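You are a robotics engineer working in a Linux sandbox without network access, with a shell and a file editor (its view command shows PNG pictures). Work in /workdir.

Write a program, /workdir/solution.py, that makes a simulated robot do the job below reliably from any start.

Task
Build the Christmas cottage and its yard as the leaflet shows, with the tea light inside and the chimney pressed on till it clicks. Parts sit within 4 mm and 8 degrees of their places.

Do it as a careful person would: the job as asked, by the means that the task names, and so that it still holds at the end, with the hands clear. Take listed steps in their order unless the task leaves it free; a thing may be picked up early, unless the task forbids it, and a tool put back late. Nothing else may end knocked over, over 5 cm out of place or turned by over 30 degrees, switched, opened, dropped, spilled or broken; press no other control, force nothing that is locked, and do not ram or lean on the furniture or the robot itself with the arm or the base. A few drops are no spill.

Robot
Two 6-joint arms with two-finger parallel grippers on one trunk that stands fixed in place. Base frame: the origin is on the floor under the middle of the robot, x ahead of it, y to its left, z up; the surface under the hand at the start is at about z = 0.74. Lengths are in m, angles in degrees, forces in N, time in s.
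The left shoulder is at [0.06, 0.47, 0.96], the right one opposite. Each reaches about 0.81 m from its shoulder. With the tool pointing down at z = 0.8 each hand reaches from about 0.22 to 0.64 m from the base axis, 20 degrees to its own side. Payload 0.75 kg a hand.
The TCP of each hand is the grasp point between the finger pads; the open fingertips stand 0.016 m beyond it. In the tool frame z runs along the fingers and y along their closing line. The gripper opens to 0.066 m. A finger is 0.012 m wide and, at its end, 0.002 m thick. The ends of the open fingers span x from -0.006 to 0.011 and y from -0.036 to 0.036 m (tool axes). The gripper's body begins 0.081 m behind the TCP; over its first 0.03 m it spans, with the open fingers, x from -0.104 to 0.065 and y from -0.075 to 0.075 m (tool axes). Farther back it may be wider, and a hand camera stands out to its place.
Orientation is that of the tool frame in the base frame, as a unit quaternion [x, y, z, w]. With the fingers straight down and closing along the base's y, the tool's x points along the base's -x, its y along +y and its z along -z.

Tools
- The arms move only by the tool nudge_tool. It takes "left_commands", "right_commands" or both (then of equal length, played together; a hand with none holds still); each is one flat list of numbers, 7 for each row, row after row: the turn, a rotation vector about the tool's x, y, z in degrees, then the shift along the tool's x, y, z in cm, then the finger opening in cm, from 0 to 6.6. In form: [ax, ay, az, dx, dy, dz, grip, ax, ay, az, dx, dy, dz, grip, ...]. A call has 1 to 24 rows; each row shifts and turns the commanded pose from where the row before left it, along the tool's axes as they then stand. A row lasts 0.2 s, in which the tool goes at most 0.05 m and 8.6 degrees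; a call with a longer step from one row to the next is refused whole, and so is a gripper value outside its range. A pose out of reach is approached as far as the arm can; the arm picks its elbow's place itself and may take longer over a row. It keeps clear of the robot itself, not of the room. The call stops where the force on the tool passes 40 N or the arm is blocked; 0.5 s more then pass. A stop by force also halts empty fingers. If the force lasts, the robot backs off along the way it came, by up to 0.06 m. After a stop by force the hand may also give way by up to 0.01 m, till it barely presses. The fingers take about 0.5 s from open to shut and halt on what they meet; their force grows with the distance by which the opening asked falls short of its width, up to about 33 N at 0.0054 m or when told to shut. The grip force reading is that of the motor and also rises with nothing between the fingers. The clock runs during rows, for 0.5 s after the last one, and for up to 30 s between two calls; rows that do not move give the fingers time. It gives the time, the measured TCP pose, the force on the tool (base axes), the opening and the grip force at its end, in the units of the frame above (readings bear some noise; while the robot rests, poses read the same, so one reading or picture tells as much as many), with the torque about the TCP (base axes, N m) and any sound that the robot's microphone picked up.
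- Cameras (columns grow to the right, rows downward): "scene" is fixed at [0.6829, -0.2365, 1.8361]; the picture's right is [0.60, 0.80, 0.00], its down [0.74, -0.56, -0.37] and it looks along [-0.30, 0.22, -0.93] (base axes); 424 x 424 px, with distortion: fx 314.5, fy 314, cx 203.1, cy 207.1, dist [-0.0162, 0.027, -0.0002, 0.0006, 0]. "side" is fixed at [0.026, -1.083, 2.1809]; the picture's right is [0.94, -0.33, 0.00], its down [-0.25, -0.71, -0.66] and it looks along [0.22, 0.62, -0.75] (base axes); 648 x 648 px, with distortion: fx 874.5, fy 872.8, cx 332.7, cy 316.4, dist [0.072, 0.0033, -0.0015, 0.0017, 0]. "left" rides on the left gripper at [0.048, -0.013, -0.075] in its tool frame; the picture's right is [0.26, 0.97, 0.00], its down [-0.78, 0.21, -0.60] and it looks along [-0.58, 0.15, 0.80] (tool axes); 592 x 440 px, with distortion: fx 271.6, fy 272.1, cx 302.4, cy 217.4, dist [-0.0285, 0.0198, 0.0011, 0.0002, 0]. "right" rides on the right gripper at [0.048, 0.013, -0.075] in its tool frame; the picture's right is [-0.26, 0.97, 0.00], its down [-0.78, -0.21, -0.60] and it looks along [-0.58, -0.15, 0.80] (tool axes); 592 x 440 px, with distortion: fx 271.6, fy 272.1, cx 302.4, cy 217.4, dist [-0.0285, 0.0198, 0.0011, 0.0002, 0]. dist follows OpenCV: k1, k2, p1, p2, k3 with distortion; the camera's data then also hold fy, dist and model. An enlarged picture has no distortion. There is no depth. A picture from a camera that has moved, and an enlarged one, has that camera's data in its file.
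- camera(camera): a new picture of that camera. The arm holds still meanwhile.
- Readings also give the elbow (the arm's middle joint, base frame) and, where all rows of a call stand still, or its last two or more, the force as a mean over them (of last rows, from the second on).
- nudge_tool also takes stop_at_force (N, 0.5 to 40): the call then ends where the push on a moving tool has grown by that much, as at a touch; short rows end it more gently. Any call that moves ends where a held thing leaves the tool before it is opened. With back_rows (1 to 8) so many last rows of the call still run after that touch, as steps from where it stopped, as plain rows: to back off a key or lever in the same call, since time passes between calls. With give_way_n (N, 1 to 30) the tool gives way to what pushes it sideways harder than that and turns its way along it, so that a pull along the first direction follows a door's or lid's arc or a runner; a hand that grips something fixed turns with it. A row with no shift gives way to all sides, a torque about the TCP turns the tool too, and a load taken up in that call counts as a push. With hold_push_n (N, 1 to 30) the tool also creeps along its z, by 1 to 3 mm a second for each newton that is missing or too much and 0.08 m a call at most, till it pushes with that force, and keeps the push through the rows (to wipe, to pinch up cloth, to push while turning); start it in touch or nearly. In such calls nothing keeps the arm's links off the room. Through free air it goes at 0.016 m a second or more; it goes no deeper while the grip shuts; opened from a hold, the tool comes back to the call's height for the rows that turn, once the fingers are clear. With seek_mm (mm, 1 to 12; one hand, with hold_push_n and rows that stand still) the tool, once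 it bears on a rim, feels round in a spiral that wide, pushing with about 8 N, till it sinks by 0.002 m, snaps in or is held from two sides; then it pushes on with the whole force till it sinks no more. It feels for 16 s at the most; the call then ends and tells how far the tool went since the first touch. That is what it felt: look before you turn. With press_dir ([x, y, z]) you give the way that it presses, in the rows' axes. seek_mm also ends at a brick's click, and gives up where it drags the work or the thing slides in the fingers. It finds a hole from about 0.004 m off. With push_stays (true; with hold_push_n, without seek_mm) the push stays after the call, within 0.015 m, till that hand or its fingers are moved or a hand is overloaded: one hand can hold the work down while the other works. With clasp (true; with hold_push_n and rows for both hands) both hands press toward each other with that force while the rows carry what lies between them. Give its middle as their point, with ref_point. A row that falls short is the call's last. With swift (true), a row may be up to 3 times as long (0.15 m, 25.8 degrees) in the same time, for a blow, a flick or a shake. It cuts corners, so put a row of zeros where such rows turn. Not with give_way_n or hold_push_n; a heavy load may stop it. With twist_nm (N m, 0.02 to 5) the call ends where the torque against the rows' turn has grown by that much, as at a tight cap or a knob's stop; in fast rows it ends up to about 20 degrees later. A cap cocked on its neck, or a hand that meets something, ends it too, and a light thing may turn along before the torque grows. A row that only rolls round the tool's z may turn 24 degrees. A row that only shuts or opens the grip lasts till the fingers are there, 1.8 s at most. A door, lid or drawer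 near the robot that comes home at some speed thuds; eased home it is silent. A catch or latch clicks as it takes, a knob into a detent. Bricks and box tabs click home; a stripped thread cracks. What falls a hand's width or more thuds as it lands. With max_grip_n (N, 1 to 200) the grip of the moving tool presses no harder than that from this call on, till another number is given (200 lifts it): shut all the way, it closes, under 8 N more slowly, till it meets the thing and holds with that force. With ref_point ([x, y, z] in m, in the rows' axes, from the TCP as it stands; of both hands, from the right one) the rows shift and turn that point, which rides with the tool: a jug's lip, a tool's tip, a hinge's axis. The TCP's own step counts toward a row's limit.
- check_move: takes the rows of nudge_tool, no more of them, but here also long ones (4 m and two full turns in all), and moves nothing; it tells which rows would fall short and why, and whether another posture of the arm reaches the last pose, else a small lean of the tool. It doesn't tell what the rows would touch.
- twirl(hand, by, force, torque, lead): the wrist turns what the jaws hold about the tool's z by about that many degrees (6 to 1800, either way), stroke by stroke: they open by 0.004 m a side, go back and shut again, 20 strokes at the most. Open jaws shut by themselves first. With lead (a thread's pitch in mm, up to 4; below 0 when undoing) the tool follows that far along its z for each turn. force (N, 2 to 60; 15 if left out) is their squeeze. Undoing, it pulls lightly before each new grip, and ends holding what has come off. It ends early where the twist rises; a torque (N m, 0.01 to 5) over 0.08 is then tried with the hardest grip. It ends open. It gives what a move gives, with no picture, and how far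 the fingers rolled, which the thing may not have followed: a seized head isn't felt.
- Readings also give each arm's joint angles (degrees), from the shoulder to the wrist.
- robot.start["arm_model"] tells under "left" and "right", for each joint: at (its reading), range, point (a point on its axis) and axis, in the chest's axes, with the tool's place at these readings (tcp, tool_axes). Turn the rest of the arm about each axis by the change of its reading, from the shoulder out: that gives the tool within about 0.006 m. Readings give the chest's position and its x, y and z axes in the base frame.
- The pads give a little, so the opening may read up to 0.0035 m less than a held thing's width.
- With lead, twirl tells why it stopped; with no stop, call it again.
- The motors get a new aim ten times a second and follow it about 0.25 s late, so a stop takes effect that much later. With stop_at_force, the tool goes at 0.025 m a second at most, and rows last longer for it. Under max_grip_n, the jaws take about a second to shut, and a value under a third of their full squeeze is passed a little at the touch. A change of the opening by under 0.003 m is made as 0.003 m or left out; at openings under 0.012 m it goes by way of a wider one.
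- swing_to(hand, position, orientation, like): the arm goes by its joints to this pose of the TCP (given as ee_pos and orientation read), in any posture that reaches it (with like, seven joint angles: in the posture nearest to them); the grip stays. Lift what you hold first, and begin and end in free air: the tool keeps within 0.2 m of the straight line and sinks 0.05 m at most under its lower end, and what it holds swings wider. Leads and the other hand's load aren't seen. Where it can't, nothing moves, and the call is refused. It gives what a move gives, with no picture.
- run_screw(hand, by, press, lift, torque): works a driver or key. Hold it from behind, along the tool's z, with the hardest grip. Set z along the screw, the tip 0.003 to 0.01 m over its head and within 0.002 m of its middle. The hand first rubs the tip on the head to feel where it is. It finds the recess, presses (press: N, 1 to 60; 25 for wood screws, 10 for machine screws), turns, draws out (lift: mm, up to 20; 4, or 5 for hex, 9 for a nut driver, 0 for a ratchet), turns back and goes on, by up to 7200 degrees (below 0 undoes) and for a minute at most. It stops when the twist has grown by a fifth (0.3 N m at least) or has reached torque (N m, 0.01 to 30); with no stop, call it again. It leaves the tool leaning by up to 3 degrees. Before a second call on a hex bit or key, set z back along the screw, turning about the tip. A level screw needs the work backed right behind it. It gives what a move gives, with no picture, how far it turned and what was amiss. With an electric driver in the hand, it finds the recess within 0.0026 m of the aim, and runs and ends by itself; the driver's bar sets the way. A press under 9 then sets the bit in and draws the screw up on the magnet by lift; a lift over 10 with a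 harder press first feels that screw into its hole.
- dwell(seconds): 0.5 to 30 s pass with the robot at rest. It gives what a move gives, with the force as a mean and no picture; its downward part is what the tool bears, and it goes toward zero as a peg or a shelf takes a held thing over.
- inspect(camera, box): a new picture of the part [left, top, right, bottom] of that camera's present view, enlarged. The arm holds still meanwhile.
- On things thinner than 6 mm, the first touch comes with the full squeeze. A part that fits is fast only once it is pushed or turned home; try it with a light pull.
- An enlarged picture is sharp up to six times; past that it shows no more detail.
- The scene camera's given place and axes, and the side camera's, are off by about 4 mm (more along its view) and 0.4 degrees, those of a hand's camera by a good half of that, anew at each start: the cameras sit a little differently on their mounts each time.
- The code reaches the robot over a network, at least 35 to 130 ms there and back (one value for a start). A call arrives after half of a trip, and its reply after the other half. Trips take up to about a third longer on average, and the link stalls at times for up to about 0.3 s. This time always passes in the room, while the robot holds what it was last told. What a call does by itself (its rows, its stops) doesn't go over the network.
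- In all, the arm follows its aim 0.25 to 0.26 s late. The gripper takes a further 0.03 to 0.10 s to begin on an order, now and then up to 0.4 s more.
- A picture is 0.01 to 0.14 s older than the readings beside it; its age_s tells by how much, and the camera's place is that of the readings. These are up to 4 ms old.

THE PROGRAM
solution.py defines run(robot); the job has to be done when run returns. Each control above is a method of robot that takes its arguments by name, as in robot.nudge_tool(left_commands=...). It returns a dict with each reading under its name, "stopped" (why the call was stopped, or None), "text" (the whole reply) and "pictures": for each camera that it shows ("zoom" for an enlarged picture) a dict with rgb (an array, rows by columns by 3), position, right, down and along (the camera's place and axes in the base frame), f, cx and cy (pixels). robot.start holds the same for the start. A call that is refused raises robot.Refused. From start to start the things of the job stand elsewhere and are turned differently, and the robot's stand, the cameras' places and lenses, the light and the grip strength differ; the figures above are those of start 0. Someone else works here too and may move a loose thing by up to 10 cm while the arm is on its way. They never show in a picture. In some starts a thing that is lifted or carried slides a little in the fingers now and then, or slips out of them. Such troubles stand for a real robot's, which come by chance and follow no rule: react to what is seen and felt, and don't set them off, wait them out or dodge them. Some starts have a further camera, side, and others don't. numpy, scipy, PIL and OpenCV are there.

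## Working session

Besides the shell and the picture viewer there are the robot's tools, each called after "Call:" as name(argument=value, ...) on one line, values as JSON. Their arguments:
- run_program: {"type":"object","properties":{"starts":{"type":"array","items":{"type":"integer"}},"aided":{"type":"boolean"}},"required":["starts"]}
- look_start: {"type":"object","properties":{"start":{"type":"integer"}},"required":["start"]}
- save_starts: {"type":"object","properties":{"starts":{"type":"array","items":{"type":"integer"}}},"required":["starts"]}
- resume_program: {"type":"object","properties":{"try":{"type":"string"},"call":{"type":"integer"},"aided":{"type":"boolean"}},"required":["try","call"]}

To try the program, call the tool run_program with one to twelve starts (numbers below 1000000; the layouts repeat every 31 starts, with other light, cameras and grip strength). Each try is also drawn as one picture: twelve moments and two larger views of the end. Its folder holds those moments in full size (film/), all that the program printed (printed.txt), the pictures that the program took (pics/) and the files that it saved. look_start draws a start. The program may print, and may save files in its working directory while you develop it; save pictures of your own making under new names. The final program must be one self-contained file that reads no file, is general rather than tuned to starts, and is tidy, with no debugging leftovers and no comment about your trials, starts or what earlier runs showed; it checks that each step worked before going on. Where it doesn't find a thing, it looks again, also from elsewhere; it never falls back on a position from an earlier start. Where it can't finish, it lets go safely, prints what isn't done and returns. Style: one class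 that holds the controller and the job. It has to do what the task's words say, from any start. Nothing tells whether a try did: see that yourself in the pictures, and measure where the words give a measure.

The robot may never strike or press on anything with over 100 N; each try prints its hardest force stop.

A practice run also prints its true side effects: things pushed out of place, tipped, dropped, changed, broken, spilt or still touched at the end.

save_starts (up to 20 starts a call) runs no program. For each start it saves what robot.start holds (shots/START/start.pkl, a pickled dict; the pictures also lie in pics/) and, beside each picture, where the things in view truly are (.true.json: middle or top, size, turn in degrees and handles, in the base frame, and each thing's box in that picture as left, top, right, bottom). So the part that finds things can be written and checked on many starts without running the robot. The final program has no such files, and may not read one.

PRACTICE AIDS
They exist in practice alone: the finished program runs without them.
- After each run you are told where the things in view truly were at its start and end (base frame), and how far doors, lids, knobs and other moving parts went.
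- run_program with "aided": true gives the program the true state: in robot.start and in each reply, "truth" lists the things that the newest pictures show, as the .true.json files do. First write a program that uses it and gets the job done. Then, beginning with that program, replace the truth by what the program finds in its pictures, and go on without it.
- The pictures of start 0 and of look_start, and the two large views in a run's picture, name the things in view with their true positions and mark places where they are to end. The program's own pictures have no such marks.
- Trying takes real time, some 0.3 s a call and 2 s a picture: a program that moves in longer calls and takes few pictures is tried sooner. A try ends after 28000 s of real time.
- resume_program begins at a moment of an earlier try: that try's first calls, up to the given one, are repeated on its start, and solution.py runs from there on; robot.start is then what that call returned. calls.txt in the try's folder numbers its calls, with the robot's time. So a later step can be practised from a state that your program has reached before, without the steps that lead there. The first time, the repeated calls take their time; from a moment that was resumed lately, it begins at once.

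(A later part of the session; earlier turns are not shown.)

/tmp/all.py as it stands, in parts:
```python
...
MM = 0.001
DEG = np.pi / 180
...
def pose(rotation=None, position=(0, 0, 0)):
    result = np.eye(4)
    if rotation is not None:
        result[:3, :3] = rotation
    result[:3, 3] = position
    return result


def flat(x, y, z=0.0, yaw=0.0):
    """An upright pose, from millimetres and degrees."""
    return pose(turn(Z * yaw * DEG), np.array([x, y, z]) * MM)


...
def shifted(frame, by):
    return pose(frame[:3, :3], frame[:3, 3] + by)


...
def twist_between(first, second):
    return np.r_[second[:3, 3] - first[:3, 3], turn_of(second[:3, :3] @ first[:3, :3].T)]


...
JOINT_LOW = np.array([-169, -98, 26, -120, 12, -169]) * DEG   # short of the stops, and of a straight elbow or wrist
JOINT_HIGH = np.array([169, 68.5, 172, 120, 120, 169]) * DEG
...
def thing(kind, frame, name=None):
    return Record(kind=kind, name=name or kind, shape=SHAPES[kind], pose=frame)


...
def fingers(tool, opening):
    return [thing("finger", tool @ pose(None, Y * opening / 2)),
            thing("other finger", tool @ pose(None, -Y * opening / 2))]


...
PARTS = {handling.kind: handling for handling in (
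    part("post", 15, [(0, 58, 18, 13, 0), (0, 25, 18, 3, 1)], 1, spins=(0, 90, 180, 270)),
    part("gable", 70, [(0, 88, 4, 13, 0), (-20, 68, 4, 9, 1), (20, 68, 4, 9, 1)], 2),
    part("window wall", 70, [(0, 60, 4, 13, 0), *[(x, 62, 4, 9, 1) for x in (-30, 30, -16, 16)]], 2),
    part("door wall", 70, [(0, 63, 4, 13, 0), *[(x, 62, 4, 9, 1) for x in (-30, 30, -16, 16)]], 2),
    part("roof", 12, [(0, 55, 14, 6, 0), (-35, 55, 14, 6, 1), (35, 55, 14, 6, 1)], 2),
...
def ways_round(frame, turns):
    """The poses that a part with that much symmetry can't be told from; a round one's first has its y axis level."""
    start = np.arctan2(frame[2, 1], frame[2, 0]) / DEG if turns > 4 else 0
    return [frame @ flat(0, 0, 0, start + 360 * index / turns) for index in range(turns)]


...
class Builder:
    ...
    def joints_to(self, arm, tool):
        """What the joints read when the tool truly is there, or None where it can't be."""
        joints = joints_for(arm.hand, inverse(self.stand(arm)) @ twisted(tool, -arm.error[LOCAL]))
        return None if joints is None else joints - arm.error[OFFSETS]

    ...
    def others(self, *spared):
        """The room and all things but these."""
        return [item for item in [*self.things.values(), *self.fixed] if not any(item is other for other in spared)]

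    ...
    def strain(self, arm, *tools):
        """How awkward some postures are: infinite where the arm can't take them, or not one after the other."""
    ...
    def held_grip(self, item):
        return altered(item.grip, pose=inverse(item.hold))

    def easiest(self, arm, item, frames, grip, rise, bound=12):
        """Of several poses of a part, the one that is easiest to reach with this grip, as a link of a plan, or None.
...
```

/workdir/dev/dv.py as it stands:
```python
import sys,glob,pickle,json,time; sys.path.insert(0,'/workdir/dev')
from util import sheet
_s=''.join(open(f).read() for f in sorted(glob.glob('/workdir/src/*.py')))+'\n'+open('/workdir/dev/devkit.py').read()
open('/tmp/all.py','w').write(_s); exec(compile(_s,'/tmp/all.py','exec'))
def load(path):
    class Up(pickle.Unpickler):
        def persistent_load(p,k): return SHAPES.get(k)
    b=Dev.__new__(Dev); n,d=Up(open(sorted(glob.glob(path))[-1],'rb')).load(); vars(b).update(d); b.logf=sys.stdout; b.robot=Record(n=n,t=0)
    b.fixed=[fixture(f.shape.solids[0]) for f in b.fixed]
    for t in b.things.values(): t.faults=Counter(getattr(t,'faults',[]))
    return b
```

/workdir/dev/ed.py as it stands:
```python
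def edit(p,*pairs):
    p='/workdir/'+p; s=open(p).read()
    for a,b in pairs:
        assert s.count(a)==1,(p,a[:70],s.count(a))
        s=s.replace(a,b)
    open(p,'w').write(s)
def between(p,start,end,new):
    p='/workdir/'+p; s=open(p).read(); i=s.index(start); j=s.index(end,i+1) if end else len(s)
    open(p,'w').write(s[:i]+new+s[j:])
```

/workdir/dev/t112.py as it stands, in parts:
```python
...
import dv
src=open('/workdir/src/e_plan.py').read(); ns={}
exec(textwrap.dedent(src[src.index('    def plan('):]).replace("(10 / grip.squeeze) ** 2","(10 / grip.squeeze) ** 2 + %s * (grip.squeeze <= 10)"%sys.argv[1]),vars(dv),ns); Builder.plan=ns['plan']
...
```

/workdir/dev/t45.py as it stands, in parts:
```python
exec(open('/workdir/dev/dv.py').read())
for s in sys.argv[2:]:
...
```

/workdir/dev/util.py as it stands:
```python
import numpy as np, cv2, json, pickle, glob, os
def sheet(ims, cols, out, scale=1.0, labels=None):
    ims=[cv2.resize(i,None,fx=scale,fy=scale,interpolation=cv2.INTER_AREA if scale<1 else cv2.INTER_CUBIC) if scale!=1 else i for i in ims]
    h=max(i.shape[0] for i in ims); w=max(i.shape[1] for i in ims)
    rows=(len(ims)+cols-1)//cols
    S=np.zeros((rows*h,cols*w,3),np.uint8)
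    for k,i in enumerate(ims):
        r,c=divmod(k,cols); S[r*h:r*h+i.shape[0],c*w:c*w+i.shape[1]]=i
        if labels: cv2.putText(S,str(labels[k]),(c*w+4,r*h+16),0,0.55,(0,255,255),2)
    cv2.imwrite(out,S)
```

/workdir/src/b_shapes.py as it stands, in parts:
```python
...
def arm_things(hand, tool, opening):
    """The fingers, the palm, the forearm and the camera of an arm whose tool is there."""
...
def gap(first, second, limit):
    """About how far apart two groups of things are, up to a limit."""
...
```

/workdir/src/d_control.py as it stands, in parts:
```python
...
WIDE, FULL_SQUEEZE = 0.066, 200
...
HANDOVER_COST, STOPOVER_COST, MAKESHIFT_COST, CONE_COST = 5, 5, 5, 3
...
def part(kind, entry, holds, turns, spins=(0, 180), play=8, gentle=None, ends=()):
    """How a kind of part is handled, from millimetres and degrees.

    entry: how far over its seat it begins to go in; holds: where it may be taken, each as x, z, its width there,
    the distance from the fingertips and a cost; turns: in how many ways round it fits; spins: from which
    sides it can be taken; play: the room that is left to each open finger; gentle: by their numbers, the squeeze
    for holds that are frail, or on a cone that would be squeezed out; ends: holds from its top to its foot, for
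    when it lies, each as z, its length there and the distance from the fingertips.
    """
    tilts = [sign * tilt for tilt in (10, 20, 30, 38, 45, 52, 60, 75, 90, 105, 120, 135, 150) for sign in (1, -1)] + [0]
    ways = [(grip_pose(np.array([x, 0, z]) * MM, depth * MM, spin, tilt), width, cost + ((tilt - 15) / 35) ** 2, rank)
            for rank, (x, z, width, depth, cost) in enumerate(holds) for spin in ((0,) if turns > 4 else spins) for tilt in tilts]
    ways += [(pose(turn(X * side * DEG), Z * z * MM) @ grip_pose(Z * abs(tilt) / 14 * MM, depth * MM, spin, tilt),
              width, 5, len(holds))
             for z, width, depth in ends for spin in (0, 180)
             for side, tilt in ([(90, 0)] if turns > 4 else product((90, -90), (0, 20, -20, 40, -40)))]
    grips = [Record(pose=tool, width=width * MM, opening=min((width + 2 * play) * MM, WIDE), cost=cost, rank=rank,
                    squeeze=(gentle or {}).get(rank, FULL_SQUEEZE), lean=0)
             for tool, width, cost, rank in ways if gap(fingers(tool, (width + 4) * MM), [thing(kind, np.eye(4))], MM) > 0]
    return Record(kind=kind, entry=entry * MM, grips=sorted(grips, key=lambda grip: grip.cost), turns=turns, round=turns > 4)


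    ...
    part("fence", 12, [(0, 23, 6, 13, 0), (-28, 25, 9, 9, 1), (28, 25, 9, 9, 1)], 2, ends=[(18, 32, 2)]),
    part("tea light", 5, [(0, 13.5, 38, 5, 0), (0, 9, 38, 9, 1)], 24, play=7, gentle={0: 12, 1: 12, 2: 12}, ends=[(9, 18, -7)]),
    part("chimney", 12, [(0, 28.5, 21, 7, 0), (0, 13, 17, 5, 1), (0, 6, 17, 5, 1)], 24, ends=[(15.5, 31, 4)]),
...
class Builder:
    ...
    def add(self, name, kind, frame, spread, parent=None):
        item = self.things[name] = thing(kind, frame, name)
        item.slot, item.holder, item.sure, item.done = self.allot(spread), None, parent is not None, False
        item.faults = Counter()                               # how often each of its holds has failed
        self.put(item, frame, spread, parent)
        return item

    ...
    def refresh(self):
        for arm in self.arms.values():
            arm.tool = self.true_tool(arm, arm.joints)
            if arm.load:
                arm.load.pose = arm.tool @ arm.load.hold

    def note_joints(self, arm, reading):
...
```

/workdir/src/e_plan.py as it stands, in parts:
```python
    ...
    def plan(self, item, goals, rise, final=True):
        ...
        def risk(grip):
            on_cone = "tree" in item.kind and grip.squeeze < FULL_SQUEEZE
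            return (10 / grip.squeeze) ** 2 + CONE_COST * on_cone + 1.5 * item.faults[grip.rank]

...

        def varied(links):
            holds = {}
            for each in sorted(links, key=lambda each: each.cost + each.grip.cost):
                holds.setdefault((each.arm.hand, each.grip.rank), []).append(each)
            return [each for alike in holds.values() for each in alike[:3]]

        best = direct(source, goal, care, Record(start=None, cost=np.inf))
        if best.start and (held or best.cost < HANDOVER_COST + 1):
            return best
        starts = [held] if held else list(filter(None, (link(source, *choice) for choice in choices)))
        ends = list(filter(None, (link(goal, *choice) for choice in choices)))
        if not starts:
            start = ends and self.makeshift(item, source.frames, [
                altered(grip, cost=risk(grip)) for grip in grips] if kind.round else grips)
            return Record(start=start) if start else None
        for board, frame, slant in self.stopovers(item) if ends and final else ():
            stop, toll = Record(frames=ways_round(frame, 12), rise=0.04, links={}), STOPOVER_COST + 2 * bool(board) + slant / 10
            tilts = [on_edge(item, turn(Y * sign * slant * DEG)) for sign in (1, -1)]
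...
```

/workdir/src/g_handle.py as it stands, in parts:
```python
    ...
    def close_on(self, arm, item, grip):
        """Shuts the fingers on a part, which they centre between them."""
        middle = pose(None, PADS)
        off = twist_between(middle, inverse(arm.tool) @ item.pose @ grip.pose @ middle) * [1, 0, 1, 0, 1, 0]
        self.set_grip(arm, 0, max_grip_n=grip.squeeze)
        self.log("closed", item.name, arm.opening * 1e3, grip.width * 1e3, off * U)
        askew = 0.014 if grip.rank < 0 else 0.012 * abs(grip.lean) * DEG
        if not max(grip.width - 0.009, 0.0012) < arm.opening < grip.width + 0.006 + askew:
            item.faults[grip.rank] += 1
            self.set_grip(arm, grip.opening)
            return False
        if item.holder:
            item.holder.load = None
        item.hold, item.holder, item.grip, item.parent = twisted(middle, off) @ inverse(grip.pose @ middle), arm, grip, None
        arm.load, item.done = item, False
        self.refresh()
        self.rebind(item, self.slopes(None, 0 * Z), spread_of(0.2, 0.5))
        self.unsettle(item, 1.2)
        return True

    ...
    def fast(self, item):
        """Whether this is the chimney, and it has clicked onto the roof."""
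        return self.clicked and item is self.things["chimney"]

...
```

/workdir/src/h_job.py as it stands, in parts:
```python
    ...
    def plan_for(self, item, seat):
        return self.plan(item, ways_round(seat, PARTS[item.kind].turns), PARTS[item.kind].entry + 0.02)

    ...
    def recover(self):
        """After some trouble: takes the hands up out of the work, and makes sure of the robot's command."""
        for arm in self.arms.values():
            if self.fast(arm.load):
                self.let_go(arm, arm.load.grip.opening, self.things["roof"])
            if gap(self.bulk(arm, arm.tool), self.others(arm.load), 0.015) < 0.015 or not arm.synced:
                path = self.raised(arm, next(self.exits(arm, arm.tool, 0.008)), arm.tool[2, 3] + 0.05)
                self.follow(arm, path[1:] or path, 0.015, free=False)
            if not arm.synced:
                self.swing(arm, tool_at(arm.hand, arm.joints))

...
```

Call:
run_program(starts=[105])

```text
start 105: the program ran to its end; ended at 598 s after 330 calls; force stops 0; side effects: cottage gable0 is still touched; picture: runs/050_start105/film.png
truly, at the start (base frame, m): snowy yard base middle [0.548, 0.099, 0.752], turned -95.0 degrees; grooved corner post middle [0.396, 0.493, 0.785], turned -91.0 degrees; grooved corner post middle [0.395, 0.427, 0.785], turned -91.0 degrees; grooved corner post middle [0.395, 0.361, 0.785], turned -91.0 degrees; grooved corner post middle [0.394, 0.295, 0.785], turned -91.0 degrees; door wall middle [0.456, 0.458, 0.793], turned -91.0 degrees; window wall middle [0.454, 0.328, 0.793], turned -91.0 degrees; gable wall middle [0.516, 0.477, 0.812], turned -91.0 degrees; gable wall middle [0.591, 0.476, 0.812], turned -91.0 degrees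; battery tea light middle [0.611, -0.206, 0.776], turned 141.0 degrees; cottage roof middle [0.564, 0.339, 0.794], turned -91.0 degrees; picket fence middle [0.398, -0.299, 0.77], turned -90.0 degrees; picket fence middle [0.453, -0.298, 0.77], turned -90.0 degrees; green brush tree middle [0.597, -0.132, 0.804], turned -90.0 degrees; pink brush tree middle [0.379, -0.456, 0.753], turned 30.0 degrees; red brush tree middle [0.741, -0.31, 0.754], turned 5.0 degrees
truly, at the end (base frame, m): snowy yard base middle [0.408, 0.067, 0.752], turned -96.0 degrees; grooved corner post middle [0.486, 0.112, 0.787], turned 174.0 degrees; grooved corner post middle [0.475, 0.007, 0.787], turned 84.0 degrees; grooved corner post middle [0.401, 0.014, 0.788], turned -6.0 degrees; grooved corner post middle [0.412, 0.12, 0.787], turned -96.0 degrees; door wall middle [0.455, 0.458, 0.793], turned -91.0 degrees; window wall middle [0.453, 0.328, 0.793], turned -91.0 degrees; gable wall middle [0.439, 0.011, 0.913], turned 174.0 degrees; gable wall middle [0.59, 0.476, 0.812], turned -91.0 degrees; battery tea light middle [0.443, 0.063, 0.778], turned 112.0 degrees; cottage roof middle [0.564, 0.34, 0.794], turned -91.0 degrees; picket fence middle [0.398, -0.299, 0.77], turned -90.0 degrees; picket fence middle [0.453, -0.298, 0.77], turned -90.0 degrees; green brush tree middle [0.597, -0.132, 0.804], turned -90.0 degrees; pink brush tree middle [0.379, -0.456, 0.753], turned 30.0 degrees; red brush tree middle [0.741, -0.31, 0.754], turned 5.0 degrees
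EXC
```

```bash
cd /workdir; cp bak/final_049.py solution.py; grep -n "=====" runs/050_start105/log.txt; dev/lr 50 105 235 310 190
```

```text
51:[87 176s] ===== post 1 201s real
71:[121 232s] ===== post 2 248s real
90:[159 293s] ===== post 3 303s real
109:[193 340s] ===== post 4 345s real
131:[233 396s] ===== tea light 395s real
176:[313 552s] ===== gable 1 545s real
[238 412s]   see#72 r sur 1.7 base:8/15(0.5) boar:150/150(0.6) snow:5/12(0.6) tea :177/200(0.6) 
[243 419s] closed tea light 36.70 38.00 [0.39 0.   1.27 0.   0.24 0.  ]
[245 422s] PLAN tea light 0.0s start right -19/r0 0.00 end right -19/r0 2.15  = 3.8
[254 455s]   see#73 l sur 1.3 base:207/230(1.2) tea :24/29(1.7) 
[254 455s]   see#74 r sur 2.5 base:249/270(0.8) tea :65/78(0.9) 
[256 455s]   seek#75 tea light 0.71>0.82 -> [ 0.45  1.05  0.72  4.26 -1.16 -0.05]
[256 455s]   see#76 l sur 0.4 tea :86/114(0.4) 
[256 455s]   see#77 r sur 1.7 tea :135/163(0.7) 
[256 455s] TROUBLE the tea light sits badly in the fingers
[257 459s]   doubt
[257 459s] PLAN tea light 7.6s start right -16/r0 0.00 end right -16/r0 0.06 STOP [ 400. -220.  758.] = 9.3
[261 475s]   see#78 r sur 3.1 base:18/18(3.0) boar:151/151(3.5) tea :133/175(1.0) 
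[261 475s]   seek#79 tea light 0.76>0.78
[267 483s]   see#80 r sur 1.6 base:22/22(0.4) boar:162/162(0.2) tea :166/200(1.2) 
[267 483s] PLAN tea light 2.0s start right -20/r0 0.22 end right -20/r0 3.03  = 4.9
[270 489s]   see#81 r sur 1.8 boar:145/145(0.3) tea :169/201(0.4) 
[274 494s] closed tea light 36.70 38.00 [ 1.03 -0.   -0.17  0.    0.25  0.  ]
[276 498s] PLAN tea light 0.0s start right -19/r0 0.00 end right -19/r0 2.02  = 3.7
[281 509s]   see#82 l sur 1.6 base:175/190(1.1) tea :26/30(3.2) 
[281 509s]   see#83 r sur 2.4 base:227/244(0.9) tea :61/79(1.4) 
[283 509s]   seek#84 tea light 0.71>0.81 -> [ 0.52  1.23  1.06  5.46 -1.14  0.02]
[283 509s]   see#85 l sur 0.6 tea :101/116(0.7) 
[283 509s]   see#86 r sur 1.2 tea :131/165(0.5) 
[283 509s] TROUBLE the tea light sits badly in the fingers
[284 514s]   doubt
[284 514s] PLAN tea light 0.0s start right -15/r0 0.00 end right -15/r0 4.12  = 5.8
[291 533s]   see#87 l sur 0.9 base:198/227(1.1) tea :27/32(1.1) 
[291 533s]   see#88 r sur 1.2 base:179/198(1.4) tea :63/79(0.8) 
[293 533s]   seek#89 tea light 0.79>0.81
[298 537s]   see#90 l sur 2.8 base:415/491(0.4) boar:17/17(0.9) tea :94/127(0.3) 
[298 537s]   see#91 r sur 2.5 base:367/431(0.5) post4:12/25(0.3) tea :128/159(0.2) 
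[298 537s]   seek#92 tea light 0.73>0.78
[300 543s] hover [-0.6   0.02  6.71 -0.05  0.09  0.2 ]
[301 544s] touch [-0.97 -0.66  2.59 -0.25  0.27  0.14]
[302 546s] press [-0.24  0.28  1.31  0.17  0.33 -0.28] 4
[303 547s] lower -2.00 [-0.1   0.5   1.22  0.2   0.2  -0.14]
[305 547s]   see#93 l sur 0.8 base:180/189(0.2) tea :18/20(0.2) 
[305 547s]   see#94 r sur 1.3 base:174/204(0.4) tea :73/85(0.2) 
[307 547s]   seek#95 tea light 0.84>0.86
[307 547s] lowered [ 0.07 -0.13  1.02  0.06  0.33 -0.19]
```

```bash
cd /workdir/runs/050_start105/see; /workdir/dev/show /workdir/v/a.png 1 440 075.jpg 084.jpg 089.jpg; ls .. | grep cp_
```

```text
cp_drag_75.pkl
cp_drag_87.pkl
cp_end_332.pkl
cp_finish_331.pkl
cp_post1_121.pkl
cp_post2_159.pkl
cp_post3_193.pkl
cp_post4_233.pkl
cp_survey_19.pkl
cp_tealight_313.pkl
cp_trouble_256.pkl
cp_trouble_283.pkl
```

View /workdir/v/a.png

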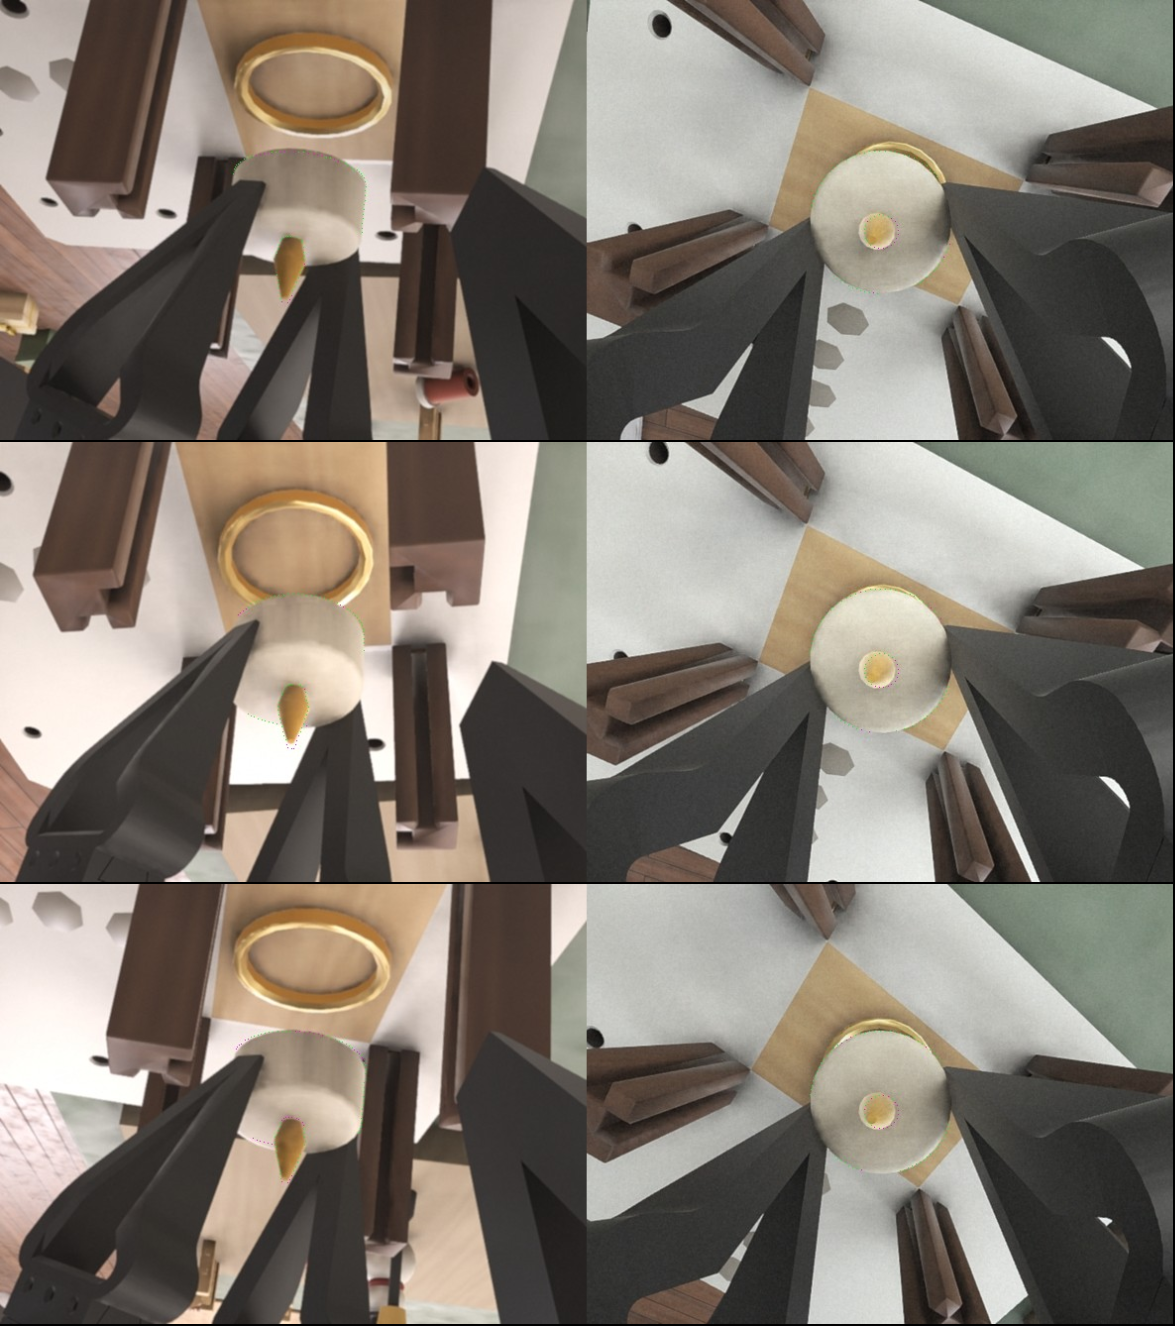

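```bash
cd /workdir/dev; export OMP_NUM_THREADS=1; cat > t124.py <<'E'
from dv import *
for cp in ('256','283'):
    b=load('/workdir/runs/050_start105/cp_trouble_%s.pkl'%cp); it=b.things['tea light']; arm=it.holder
    seat=b.things['base'].pose@flat(0,35); print('hold vs grip',twist_between(np.eye(4),it.hold@it.grip.pose)*U)
    for name,g in (('nominal',it.grip),('held',b.held_grip(it))):
        print(name)
        for k,f in enumerate(ways_round(seat,24)):
            t=f@g.pose; j=b.joints_to(arm,t)
            if j is None: continue
            ob=b.others(it)
            print(k,(j/DEG).round(),'%.1f %.1f'%(b.strain(arm,t),b.strain(arm,t,shifted(t,.025*Z))),[round(gap(arm_things(arm.hand,shifted(t,.003*Z),o)[:2],ob,.01)*1e3,1) for o in (g.opening,g.width+.009,g.width+.0045)],round(gap(arm_things(arm.hand,shifted(t,.003*Z),g.opening)[2:],ob,.03)*1e3,1))
print(JOINT_LOW/DEG,JOINT_HIGH/DEG)
E
python t124.py; grep -n "def fingers" -B32 -A22 ../src/b_shapes.py
```

```text
hold vs grip [-0.12  0.81  0.73  3.34  3.65  1.21]
nominal
1 [  59.   67.   34.  -14.   63. -139.] 1.1 2.3 [np.float64(-1.7), np.float64(-1.9), np.float64(-2.8)] 19.0
2 [  57.   63.   42.   -9.   56. -157.] 0.4 0.9 [np.float64(1.6), np.float64(3.9), np.float64(3.9)] 18.3
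3 [  55.   61.   45.   -2.   53. -176.] inf inf [np.float64(-3.7), np.float64(-1.3), np.float64(0.8)] 18.2
4 [ 53.  62.  43.   5.  54. 164.] 0.3 0.7 [np.float64(-12.0), np.float64(-9.6), np.float64(-7.4)] 18.4
5 [ 51.  65.  38.  11.  59. 145.] 0.7 1.5 [np.float64(-5.9), np.float64(-5.9), np.float64(-5.5)] 20.8
6 [ 50.  71.  25.  15.  70. 129.] inf inf [np.float64(-10.8), np.float64(-10.0), np.float64(-10.0)] 18.4
held
2 [  58.   70.   27.  -10.   69. -158.] inf inf [np.float64(0.3), np.float64(1.8), np.float64(3.0)] 22.7
3 [  56.   66.   35.   -6.   63. -175.] inf inf [np.float64(0.6), np.float64(3.0), np.float64(3.4)] 22.1
4 [ 55.  65.  37.  -1.  61. 167.] 0.9 1.8 [np.float64(-7.6), np.float64(-5.2), np.float64(-3.1)] 21.1
5 [ 53.  66.  34.   5.  63. 149.] 1.1 2.3 [np.float64(-0.6), np.float64(-0.5), np.float64(-0.5)] 21.6
6 [ 52.  70.  26.   9.  69. 132.] inf inf [np.float64(-8.5), np.float64(-8.5), np.float64(-8.5)] 22.5
hold vs grip [ 1.39  0.87 -0.81  3.72  4.51  1.34]
nominal
1 [  59.   70.   28.  -16.   67. -133.] inf inf [np.float64(-4.7), np.float64(-5.5), np.float64(-5.9)] 20.3
2 [  58.   64.   39.  -11.   58. -149.] 0.6 1.3 [np.float64(2.9), np.float64(3.4), np.float64(1.7)] 17.9
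3 [  56.   62.   44.   -5.   54. -168.] 0.3 0.7 [np.float64(-1.1), np.float64(1.3), np.float64(3.4)] 18.3
4 [ 54.  62.  44.   2.  53. 172.] inf inf [np.float64(-8.2), np.float64(-5.8), np.float64(-3.7)] 17.4
5 [ 52.  63.  41.   8.  57. 152.] 0.5 1.1 [np.float64(-8.6), np.float64(-8.6), np.float64(-8.6)] 19.3
6 [ 51.  68.  32.  13.  65. 135.] 1.4 2.9 [np.float64(-0.7), np.float64(-1.2), np.float64(-1.5)] 19.7
held
3 [  57.   68.   30.   -8.   66. -168.] 1.6 3.4 [np.float64(2.1), np.float64(1.2), np.float64(1.2)] 21.6
4 [ 56.  66.  34.  -3.  63. 175.] inf inf [np.float64(-3.9), np.float64(-1.5), np.float64(0.7)] 20.5
5 [ 54.  66.  34.   2.  63. 156.] 1.1 2.2 [np.float64(-4.4), np.float64(-4.4), np.float64(-4.4)] 19.8
6 [ 52.  69.  29.   6.  67. 139.] inf inf [np.float64(-7.2), np.float64(-7.2), np.float64(-6.5)] 21.3
[-169.  -98.   26. -120.   12. -169.] [169.   68.5 172.  120.  120.  169. ]
189-                  lathe("pine", [(3.5, 60.5), (3.5, 71.5), (2.5, 72.5)], sides=16)),
190-    "chimney": shape(lathe("brick", [(8.5, 0), (8.5, 26.5)]), lathe("snow", [(10.5, 26.5), (10.5, 31)]),
191-                     lathe("hole", [(4, -0.1), (4, 0)], sides=12, traced=False)),
192-    "tea light": shape(lathe("wax", [(19, 0), (19, 18)]),
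193-                       lathe("flame", [(3, 18), (4.3, 24), (1, 36)], sides=12)),
194-    "green tree": tree("green", 17.6, 105), "red tree": tree("red", 15.8, 85), "pink tree": tree("pink", 15.6, 68),
195-    "snowman": shape(peg(3.5), ball("snow", 16, 15), ball("snow", 11.5, 38), lathe("red", [(10.5, 28), (10.5, 32)]),
196-                     lathe("iron", [(11, 47), (11, 49)]), lathe("iron", [(7, 49), (7.5, 60)])),
197-    "lamp": shape(peg(3.5, material="iron"), lathe("iron", [(8, 0), (7, 12), (3, 18)]),
198-                  lathe("iron", [(2.7, 18), (2.7, 60.2)], sides=12), lathe("flame", [(6, 60.2), (8.2, 76.2)]),
199-                  lathe("iron", [(9.5, 76.2), (9.5, 78.4), (1.5, 85)])),
200-    "fence": shape(*[box("pine", (x - 4.25, x + 4.25), (-4.25, 4.25), (0, 36)) for x in (-28, 28)],
201-                   *[slab("pine", [(x - 3.4, 2), (x + 3.4, 2), (x + 3.4, 28.6), (x, 34.3), (x - 3.4, 28.6)], 5.7)
202-                     for x in (-14, 0, 14)],
203-                   *[box("pine", (-36, 36), (-1.2, 1.2), (z - 2, z + 2)) for z in (9, 22.4)],
204-                   peg(3, -28), peg(3, 28)),
205-}
206-
207-
208-def thing(kind, frame, name=None):
209-    return Record(kind=kind, name=name or kind, shape=SHAPES[kind], pose=frame)
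210-
211-
212-def fixture(body):
213-    """A part of the room. Only the points of other things are tried against it."""
214-    return Record(kind="room", name="room", pose=np.eye(4), shape=bounds([body], body.corners))
215-
216-
217-def moved(item, frame):
218-    return Record(kind=item.kind, name=item.name, shape=item.shape, pose=frame)
219-
220-
221:def fingers(tool, opening):
222-    return [thing("finger", tool @ pose(None, Y * opening / 2)),
223-            thing("other finger", tool @ pose(None, -Y * opening / 2))]
224-
225-
226-def arm_things(hand, tool, opening):
227-    """The fingers, the palm, the forearm and the camera of an arm whose tool is there."""
228-    wrist = tool[:3, 3] - HAND * tool[:3, 2]
229-    joints = joints_for(hand, tool)
230-    elbow = shoulder(hand) if joints is None else chain(hand, joints)[1][2]
231-    return fingers(tool, opening) + [thing("palm", tool), thing("forearm", pose(tip_over(Z, unit(wrist - elbow)), wrist)),
232-                                     thing("lens", tool)]
233-
234-
235-def skin_of(item):
236-    return carry(item.pose, item.shape.skin)
237-
238-
239-def middle_of(item):
240-    return carry(item.pose, item.shape.middle)
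241-
242-
243-def holes_of(item):
```

```bash
cd /workdir; export OMP_NUM_THREADS=1; grep -n "faults\|\.turns" src/*.py | cut -c1-170; cat > /tmp/e.py <<'E'
import sys; sys.path.insert(0,'/workdir/dev')
from ed import *
edit('src/d_control.py',
('''                    squeeze=(gentle or {}).get(rank, FULL_SQUEEZE), lean=0)
             for tool, width, cost, rank in ways if gap(fingers(tool, (width + 4) * MM), [thing(kind, np.eye(4))], MM) > 0]''',
'''                    way=(rank, index), squeeze=(gentle or {}).get(rank, FULL_SQUEEZE), lean=0)
             for index, (tool, width, cost, rank) in enumerate(ways)
             if gap(fingers(tool, (width + 4) * MM), [thing(kind, np.eye(4))], MM) > 0]'''),
('(0, 9, 38, 9, 1)], 24, play=7','(0, 9, 38, 9, 1)], 72, play=7'),
('''        item.faults = Counter()                               # how often each of its holds has failed
''','''        item.faults, item.setbacks = Counter(), 0             # failures of its holds and grips, and since it was last taken
'''))
edit('src/e_plan.py',
('''CONE_COST * on_cone + 1.5 * item.faults[grip.rank]''','''CONE_COST * on_cone + 1.5 * (item.faults[grip.rank] + item.faults[grip.way])'''),
('''        if best.start and (held or best.cost < HANDOVER_COST + 1):
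            return best
''','''        if best.start and (item.setbacks < 2 if held else best.cost < HANDOVER_COST + 1):
            return best
        best.cost += 4 * item.setbacks if held else 0
'''))
edit('src/g_handle.py',
('''        arm.load, item.done = item, False
''','''        arm.load, item.done, item.setbacks = item, False, 0
'''))
edit('src/h_job.py',
('''        for arm in self.arms.values():
            if self.fast(arm.load):''','''        for arm in self.arms.values():
            if arm.load:
                arm.load.setbacks += 1
                arm.load.faults[arm.load.grip.way] += 1
            if self.fast(arm.load):'''),
('''"""After some trouble: takes the hands up out of the work, and makes sure of the robot's command."""''',
'''"""After some trouble: blames the grips, takes the hands up out of the work, and makes sure of the robot's command."""'''))
edit('dev/dv.py',("t.faults=Counter(getattr(t,'faults',[]))\n","t.faults=Counter(getattr(t,'faults',[])); t.setbacks=getattr(t,'setbacks',0)\n    for t in b.things.values():\n        if hasattr(t,'grip'): t.grip.way=getattr(t.grip,'way',(0,0))\n"))
E
python /tmp/e.py; cd dev; cat > t125.py <<'E'
from dv import *
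for cp in ('post4_233','trouble_256','trouble_283'):
    b=load('/workdir/runs/050_start105/cp_%s.pkl'%cp); it=b.things['tea light']
    seat=b.things['base'].pose@flat(0,35)
    for k in range(4):
        p=b.plan_for(it,seat); it.faults[p.end.grip.way]+=1; it.setbacks+=1
E
python t125.py
```

```text
src/d_control.py:152:                          rank=-1, cost=(lean / 25) ** 2 + 2 * abs(share - 0.5) - plane[2] + 3 * item.faults[-1])
src/d_control.py:156:                      rank=-2, cost=5 + abs(z - 48) / 12 + abs(tilt) / 5 + item.faults[-2])
src/d_control.py:168:    return min((twist_between(frame, second) for frame in ways_round(first, PARTS[kind].turns if kind in PARTS else 1)), key=norm)
src/d_control.py:220:        item.faults = Counter()                               # how often each of its holds has failed
src/d_control.py:464:                item.faults[item.grip.rank] += 1
src/e_plan.py:257:            return (10 / grip.squeeze) ** 2 + CONE_COST * on_cone + 1.5 * item.faults[grip.rank]
src/e_plan.py:263:        source = Record(frames=ways_round(item.pose, kind.turns if kind.round else 1), rise=0.04, links={})
src/g_handle.py:18:            item.faults[grip.rank] += 1
src/g_handle.py:38:            item.faults[link.grip.rank] += 1 if item.sure else 0.4
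src/h_job.py:9:        return self.plan(item, ways_round(seat, PARTS[item.kind].turns), PARTS[item.kind].entry + 0.02)
src/h_job.py:149:            return any(self.easiest(arm, item, ways_round(shifted(seat, shift), kind.turns), grip, kind.entry + 0.02)
[233 0s] PLAN tea light 2.5s start right -20/r0 0.09 end right -20/r0 2.48  = 4.3
[233 0s] PLAN tea light 2.7s start right -20/r0 0.09 end right -20/r0 2.48  = 5.8
[233 0s] PLAN tea light 10.4s start right -20/r0 0.09 end right -20/r0 2.48  = 7.3
[233 0s] PLAN tea light 13.7s start right -20/r0 0.09 end right -20/r0 2.48  = 8.8
[256 0s] PLAN tea light 0.0s start right -16/r0 0.00 end right -16/r0 3.93  = 5.6
[256 0s] PLAN tea light 0.0s start right -16/r0 0.00 end right -16/r0 3.93  = 5.6
[256 0s] PLAN tea light 11.8s start right -16/r0 0.00 end right -16/r0 0.06 STOP [ 400. -220.  758.] = 9.3
[256 0s] PLAN tea light 11.7s start right -16/r0 0.00 end right -16/r0 0.06 STOP [ 400. -220.  758.] = 9.3
[283 0s] PLAN tea light 0.0s start right -15/r0 0.00 end right -15/r0 4.15  = 5.8
[283 0s] PLAN tea light 0.0s start right -15/r0 0.00 end right -15/r0 4.15  = 5.8
[283 0s] PLAN tea light 12.4s start right -15/r0 0.00 end right -15/r0 0.08 STOP [ 420. -120.  758.] = 9.3
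[283 0s] PLAN tea light 12.3s start right -15/r0 0.00 end right -15/r0 0.08 STOP [ 420. -120.  758.] = 9.3
```

```bash
cd /workdir/dev; export OMP_NUM_THREADS=1; wc -l /tmp/s0 /tmp/s1; cat mc.py | head -70; cat > t126.py <<'E'
from dv import *
b=load('/workdir/runs/050_start105/cp_post4_233.pkl'); it=b.things['tea light']
seat=b.things['base'].pose@flat(0,35)
for g in PARTS['tea light'].grips:
    for arm in b.arms.values():
        L=[b.easiest(arm,it,ways_round(seat,n),g,.025) for n in (24,72)]
        if any(L): print(arm.hand,g.rank,round(np.degrees(np.arctan2(-g.pose[2,0],-g.pose[2,2]))),'%.1f'%g.cost,[l and ('%.1f'%l.cost,round(l.opening*1e3)) for l in L])
E
python t126.py
```

```text
  36 /tmp/s0
  36 /tmp/s1
  72 total
# plan-level Monte Carlo: python mc.py FROM TO [STEP]  (seed<31 = recorded layout)
from dv import *
L=pickle.load(open('/workdir/dev/lay.pkl','rb'))
REF=load('/workdir/runs/033_start24/cp_survey*')
def room(near,right,left,leaf):
    top=740
    return [fixture(box("table",(near,1200),(right,left),(top-30,top))),fixture(box("snow",(0,1200),(left+18,left+100),(top-30,top+600),False)),BENCH,
            fixture(box("hand",(near-100,1200),(right-600,right-20),(top-30,top),False)),fixture(box("hand",(near-100,1200),(right-600,right-130),(top,top+120),False)),fixture(solid('hand',leaf,False))]
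class Sim(Builder):
    def __init__(s,seed,out=None):
        s.out=out or open('/tmp/mc/%d.txt'%seed,'w'); s.seed=seed; s.r=np.random.default_rng(seed); s.n=0; s.events=[]
        s.robot=Record(Refused=KeyError); s.spread=np.zeros((0,0)); s.things={}; s.fixed=[]; s.arms={}; s.moment=0; s.clicked=False
        for hand in SIDE:
            a=s.arms[hand]=Record(hand=hand,slot=s.allot(ARM_SPREAD),error=np.zeros(24),grip=WIDE,opening=WIDE,load=None,lens=REF.arms[hand].lens,synced=True,view=None)
            a.error[:6]=s.r.normal(size=6)*np.array([.7,.7,.7,2,2,2])*DEG; a.aim=a.joints=joints_for(hand,s.rest_pose(a))
        s.scene=Record(slot=s.allot(spread_of(6,.4)),error=np.zeros(6)); s.refresh()
    def log(s,*a):
        if a[0] in('TROUBLE','ASIDE','SCOOP','FETCH','TOW'): s.events.append(a[0][0]+':'+str(a[1]))
        if a[0] not in('hover','touch','press','lower','lowered','level','home','HOME','REVIEW','closed','RESULT'): print('[%d]'%s.n,*[('%.2f'%x if isinstance(x,float) else x) for x in a],file=s.out,flush=True)
    def note(s,t): pass
    notes=[]
    def find_grooves(s,*a): pass
    def plan(s,item,*a,**k):
        t=time.process_time(); p=super().plan(item,*a,**k); tl=lambda g:'%d/r%d'%(np.degrees(np.arctan2(-g.pose[2,0],-g.pose[2,2])),g.rank)
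        if p and not hasattr(p,'end'): s.log('PLAN',item.name,'%.1fs'%(time.process_time()-t),'makeshift',p.start.arm.hand,tl(p.start.grip),'lean',p.start.grip.lean,float(p.start.cost)); return p
        s.log('PLAN',item.name,'%.1fs'%(time.process_time()-t),*(('start',p.start.arm.hand,tl(p.start.grip),float(p.start.cost),'end',p.end.arm.hand,tl(p.end.grip),float(p.end.cost),'meet %s %.1f'%(tl(p.meeting.grip),p.meeting.cost) if p.meeting else 'STOP %s'%(p.end.frame[:3,3]*1e3).round() if p.stopover else '','= %.1f'%p.cost) if p else ('none',)))
        return p
    def rest(s,kind,R,xy,sink=0):
        F=s.things['board'].pose@pose(R,np.r_[xy,0]*MM); P=carry(F,SHAPES[kind].skin)
        return shifted(F,Z*((ground(s.supports(),P)-P[:,2]).max()-sink))
    def draw(s,name):
        r=s.r; side=r.choice([90,0,-90,180],p=[.42,.36,.12,.1] if 'tree' in name else [.25,.25,.3,.2]); half=140 if side%180 else 135
        edge=lambda out:(turn(Z*side*DEG)@[half+out,r.uniform(-130,140),0])[:2]; tip=lambda yaw,t:turn(Z*yaw*DEG)@turn(Y*t*DEG); u=r.random(); on=r.uniform(-125,125,2)
        if 'tree' in name:
            if u<.38: return s.things['board'].pose@flat(*BOARD_HOLES[name])
            if u<.68: return s.rest(name,np.eye(3),edge(r.uniform(12,17)))
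            return s.rest(name,tip(side+r.normal()*7,{'g':101,'r':104,'p':106}[name[0]]),edge(r.uniform(48,70)))
        if name=='tea light':
            if u<.62: return s.rest(name,np.eye(3),on)
            if u<.86: return s.rest(name,tip(side,r.uniform(34,42)),edge(r.uniform(8,13)))
            return s.rest(name,tip(r.uniform(0,360),r.choice([90,135])),edge(r.uniform(25,65)))
        if u<.55: return s.rest(name,tip(r.uniform(0,360),85.5),on)
        if u<.8: return s.rest(name,tip(r.uniform(0,360),85.5),edge(r.uniform(15,70)))
        if u<.95: return s.rest(name,tip(0,r.choice([0,180,180])),edge(r.uniform(15,25)))
        return s.rest(name,tip(side+r.normal()*20,128),edge(2))
    def survey(s):
        r=s.r
        for name in BOARDS+LOOSE:
            item=s.add(name,name,NOWHERE,SEATED); item.sure=name in BOARDS
            for member,kind,place in STOCK.get(name,()): s.add(member,kind,NOWHERE@flat(*place),SEATED,item)
        T=s.things
        if s.seed<31:
            l=L[s.seed]; t=l['fixed'][0]/MM; s.fixed=room(t[:,0].min(),t[:,1].min(),t[:,1].max(),l['fixed'][-1]/MM)
            for n in BOARDS+LOOSE: s.relocate(T[n],l['poses'][n],SEATED)
        else:
            near=r.choice([225,273,323,370],p=[.12,.4,.38,.1]); yo=r.choice([0,50,100,-50],p=[.62,.15,.15,.08]); l=L[r.choice(sorted(L))]; t=l['fixed'][0]/MM
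            s.fixed=room(near,yo-578,yo+612,l['fixed'][-1]/MM+[near-t[:,0].min(),yo+612-t[:,1].max(),0])
            while True:
                s.relocate(T['board'],flat(near+r.uniform(168,238),yo+r.uniform(-328,-272),758,-89+r.normal()*5),SEATED)
                s.relocate(T['rack'],flat(near+r.uniform(170,240),yo+r.uniform(312,362),758,-93+r.normal()*7),SEATED)
                s.relocate(T['base'],flat(near+r.uniform(170,255),yo+r.uniform(-20,50),760,r.choice([-90,0,90,180],p=[.55,.2,.1,.15])+r.normal()*8),SEATED)
                if gap([T['base']],[T['board'],T['rack']],.015)>=.015: break
            while True:
                T['roof'].pose=T['rack'].pose@flat(r.uniform(35,100),r.uniform(57,113),0,r.choice([0,90])+r.normal()*20)
                if gap([T['roof']],s.family(T['rack'])[1:],.01)>=.01: break
            for n in LOOSE[1:]:
                while True:
                    T[n].pose=s.draw(n); P=skin_of(T[n]); g=ground(s.supports(),P)
                    if gap([T[n]],s.others(T[n],T['board'],s.fixed[0]),.006)>=.006 and P[:,0].min()>near*MM+.01 and (np.ptp(g)<MM or .5<abs(T[n].pose[2,2])<.9): break
        s.log('LAYOUT near %.0f'%(s.fixed[0].shape.solids[0].low[0]*1e3),*['%s %s/%.0f;'%(n,(middle_of(T[n])[:2]*1e3).round(),np.degrees(np.arccos(T[n].pose[2,2].clip(-1,1)) if n in LOOSE[1:] else yaw_of(T[n].pose))) for n in BOARDS+LOOSE])
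left 0 10 0.0 [('1.3', 52), ('1.2', 52)]
left 0 0 0.2 [('0.4', 52), ('0.4', 52)]
left 0 -10 0.5 [('0.5', 52), ('0.5', 52)]
left 0 -20 1.0 [('1.2', 52), ('1.2', 52)]
right 0 -20 1.0 [('2.6', 52), ('2.5', 52)]
```

```bash
cd /workdir; export OMP_NUM_THREADS=1; cat > /tmp/e.py <<'E'
import sys; sys.path.insert(0,'/workdir/dev')
from ed import *
edit('src/e_plan.py',('1.5 * (item.faults[grip.rank] + item.faults[grip.way])','1.5 * item.faults[grip.rank] + 2.5 * item.faults[grip.way]'))
E
python /tmp/e.py; cd dev; sed -n 71,140p mc.py; (timeout 550 python mc.py "[14,12]" > /tmp/m1 2>&1 &); timeout 550 python mc.py "[19,29]"; cat /tmp/m1; grep "PLAN tea" /tmp/mc/{14,19,12,29}.txt
```

```text
        s.mover=s.seed>=31 and r.random()<.25 or s.seed==19
        s.outlook(1); s.rack_home=None
    def outlook(s,index):
        for arm in s.arms.values():
            x,y,d,e,a=OUTLOOKS[index%len(OUTLOOKS)]; side=SIDE[arm.hand]; s.travel(arm,eye_pose(arm,np.array([x,y*side,.75]),d,e,-a*side))
    def tick(s):
        s.n+=1
        if s.n>2500: raise RuntimeError('cap')
    def follow(s,arm,path,pace=0,rest=1,free=True,**o):
        s.tick(); arm.aim=arm.joints=path[-1]
        if not arm.load and arm.grip>0: arm.opening=arm.grip
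        s.refresh(); return dict(stopped=None)
    def send(s,arm,aims,rest=0,**o): return s.follow(arm,aims or [arm.joints])
    def set_grip(s,arm,opening,**o):
        s.tick(); arm.grip=opening; arm.opening=opening or getattr(s,'width',.0465)
    def close_on(s,arm,item,grip):
        s.width=grip.width; r=super().close_on(arm,item,grip); del s.width; return r
    def press(s,arm,start,force,shift):
        if arm.load: s.move(arm,shifted(arm.tool,-.004*Z))
        elif s.things['roof'].parent is s.things['base']: s.clicked=True
        else: s.move(arm,shifted(s.true_tool(arm,start),shift))
        return {'stopped':None,arm.hand+'_ft_force':0}
    def look(s,arms,focus,close=None):
        s.tick(); base=s.things['base']
        if s.mover and focus==[base]:
            s.mover=False
            for _ in range(30):
                d=turn(Z*s.r.uniform(0,6.3))@X*s.r.uniform(.05,.1) if s.seed>=31 else np.array([.09,.02,0]); m=moved(base,shifted(base.pose,d))
                if s.seed<31 or gap([m],s.others(base,*s.fixed[:1]),.005)>=.005: base.pose=m.pose; s.log('MOVED',d); s.events.append('moved'); raise Trouble('moved')
        return []
    def pinpoint(s,item):
        target,axis=middle_of(item),None
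        for _ in range(2):
            arm=s.watch_from([v for arm in s.arms.values() if not arm.load for v in s.viewpoints(arm,[item],target,.14+item.shape.radius,axis,elevation=45)])
            if arm: axis=np.cross(Z,target-(arm.tool@arm.lens)[:3,3])
            else: s.events.append('noview:'+item.name)
        item.sure=True
    def review(s): return True
    def keep(s,tag):
        s.kept=getattr(s,'kept',0)+1; Dev.dump(s,'/tmp/mc/%d_%d.pkl'%(s.seed,s.kept),(0,{k:v for k,v in vars(s).items() if k not in('out','robot')})); s.log('kept',s.kept,tag)
        if s.kept>5: raise RuntimeError('many')
    def travel(s,arm,goal,alone=False,room=()):
        try: super().travel(arm,goal,alone,room)
        except Trouble:
            s.lastgoal=(arm.hand,goal,alone); who=sys._getframe(1).f_code.co_name; s.events.append('way:'+who); s.keep('way '+who); raise
    def make_room(s,item,seat): s.keep('room '+item.name); super().make_room(item,seat)
    def hand_over(s,item,m): s.events.append('h:'+item.name[:4]); super().hand_over(item,m)
    def build(s,name,*a):
        if getattr(s,'current','')!=name: s.current=name; s.log('=====',name)
        return super().build(name,*a)
    def finish(s):
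        if s.left_of(STEPS): Dev.dump(s,'/tmp/mc/%d.pkl'%s.seed,(0,{k:v for k,v in vars(s).items() if k not in('out','robot')}))
        super().finish()
if __name__=='__main__':
    import io,contextlib,collections; os.makedirs('/tmp/mc',exist_ok=True)
    for seed in eval(sys.argv[1]):
        if seed<31 and seed not in L: continue
        t=time.time(); b=Sim(seed); o=io.StringIO()
        try:
            with contextlib.redirect_stdout(o): b.work()
        except Exception: traceback.print_exc(file=b.out); b.events.append('EXC')
        left=[x[0] for x in b.left_of(STEPS)]
        print(seed,'FAIL '+left[0] if left else 'ok','%.0fs n=%d'%(time.time()-t,b.n),'; '.join(k+'*%d'%v*(v>1) for k,v in collections.Counter(b.events).items()),flush=True)
19 ok 101s n=645 moved; T:moved; T:left; h:chim; h:gree; h:red *2
29 ok 107s n=633 T:left*2; F:gable 2; h:chim; h:pink; h:red *2
14 ok 158s n=617 A:green tree; h:gree; h:pink; h:fenc
/tmp/mc/14.txt:[158] PLAN tea light 1.1s start right 0/r0 0.40 end right 0/r0 0.68  = 2.0
/tmp/mc/14.txt:[169] PLAN tea light 0.1s start right 0/r0 0.00 end right 0/r0 0.33  = 1.2
/tmp/mc/19.txt:[173] PLAN tea light 1.7s start right -20/r0 0.03 end right -20/r0 0.93  = 2.7
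/tmp/mc/19.txt:[184] PLAN tea light 0.1s start right -20/r0 0.00 end right -20/r0 0.59  = 2.3
/tmp/mc/12.txt:[146] PLAN tea light 2.5s start right -20/r0 0.09 end right -20/r0 2.35  = 4.1
/tmp/mc/12.txt:[157] PLAN tea light 0.0s start right -20/r0 0.00 end right -20/r0 2.07  = 3.8
/tmp/mc/29.txt:[135] PLAN tea light 9.7s start right 10/r0 0.02 end right 10/r0 0.03 STOP [420.   0. 760.] = 7.4
/tmp/mc/29.txt:[146] PLAN tea light 5.7s start right 10/r0 0.00 end right 10/r0 0.02 STOP [420.   0. 760.] = 7.1
/tmp/mc/29.txt:[154] PLAN tea light 4.1s start left -10/r0 0.04 end left -10/r0 0.94  = 2.2
/tmp/mc/29.txt:[166] PLAN tea light 0.1s start left -10/r0 0.00 end left -10/r0 0.77  = 2.0
```

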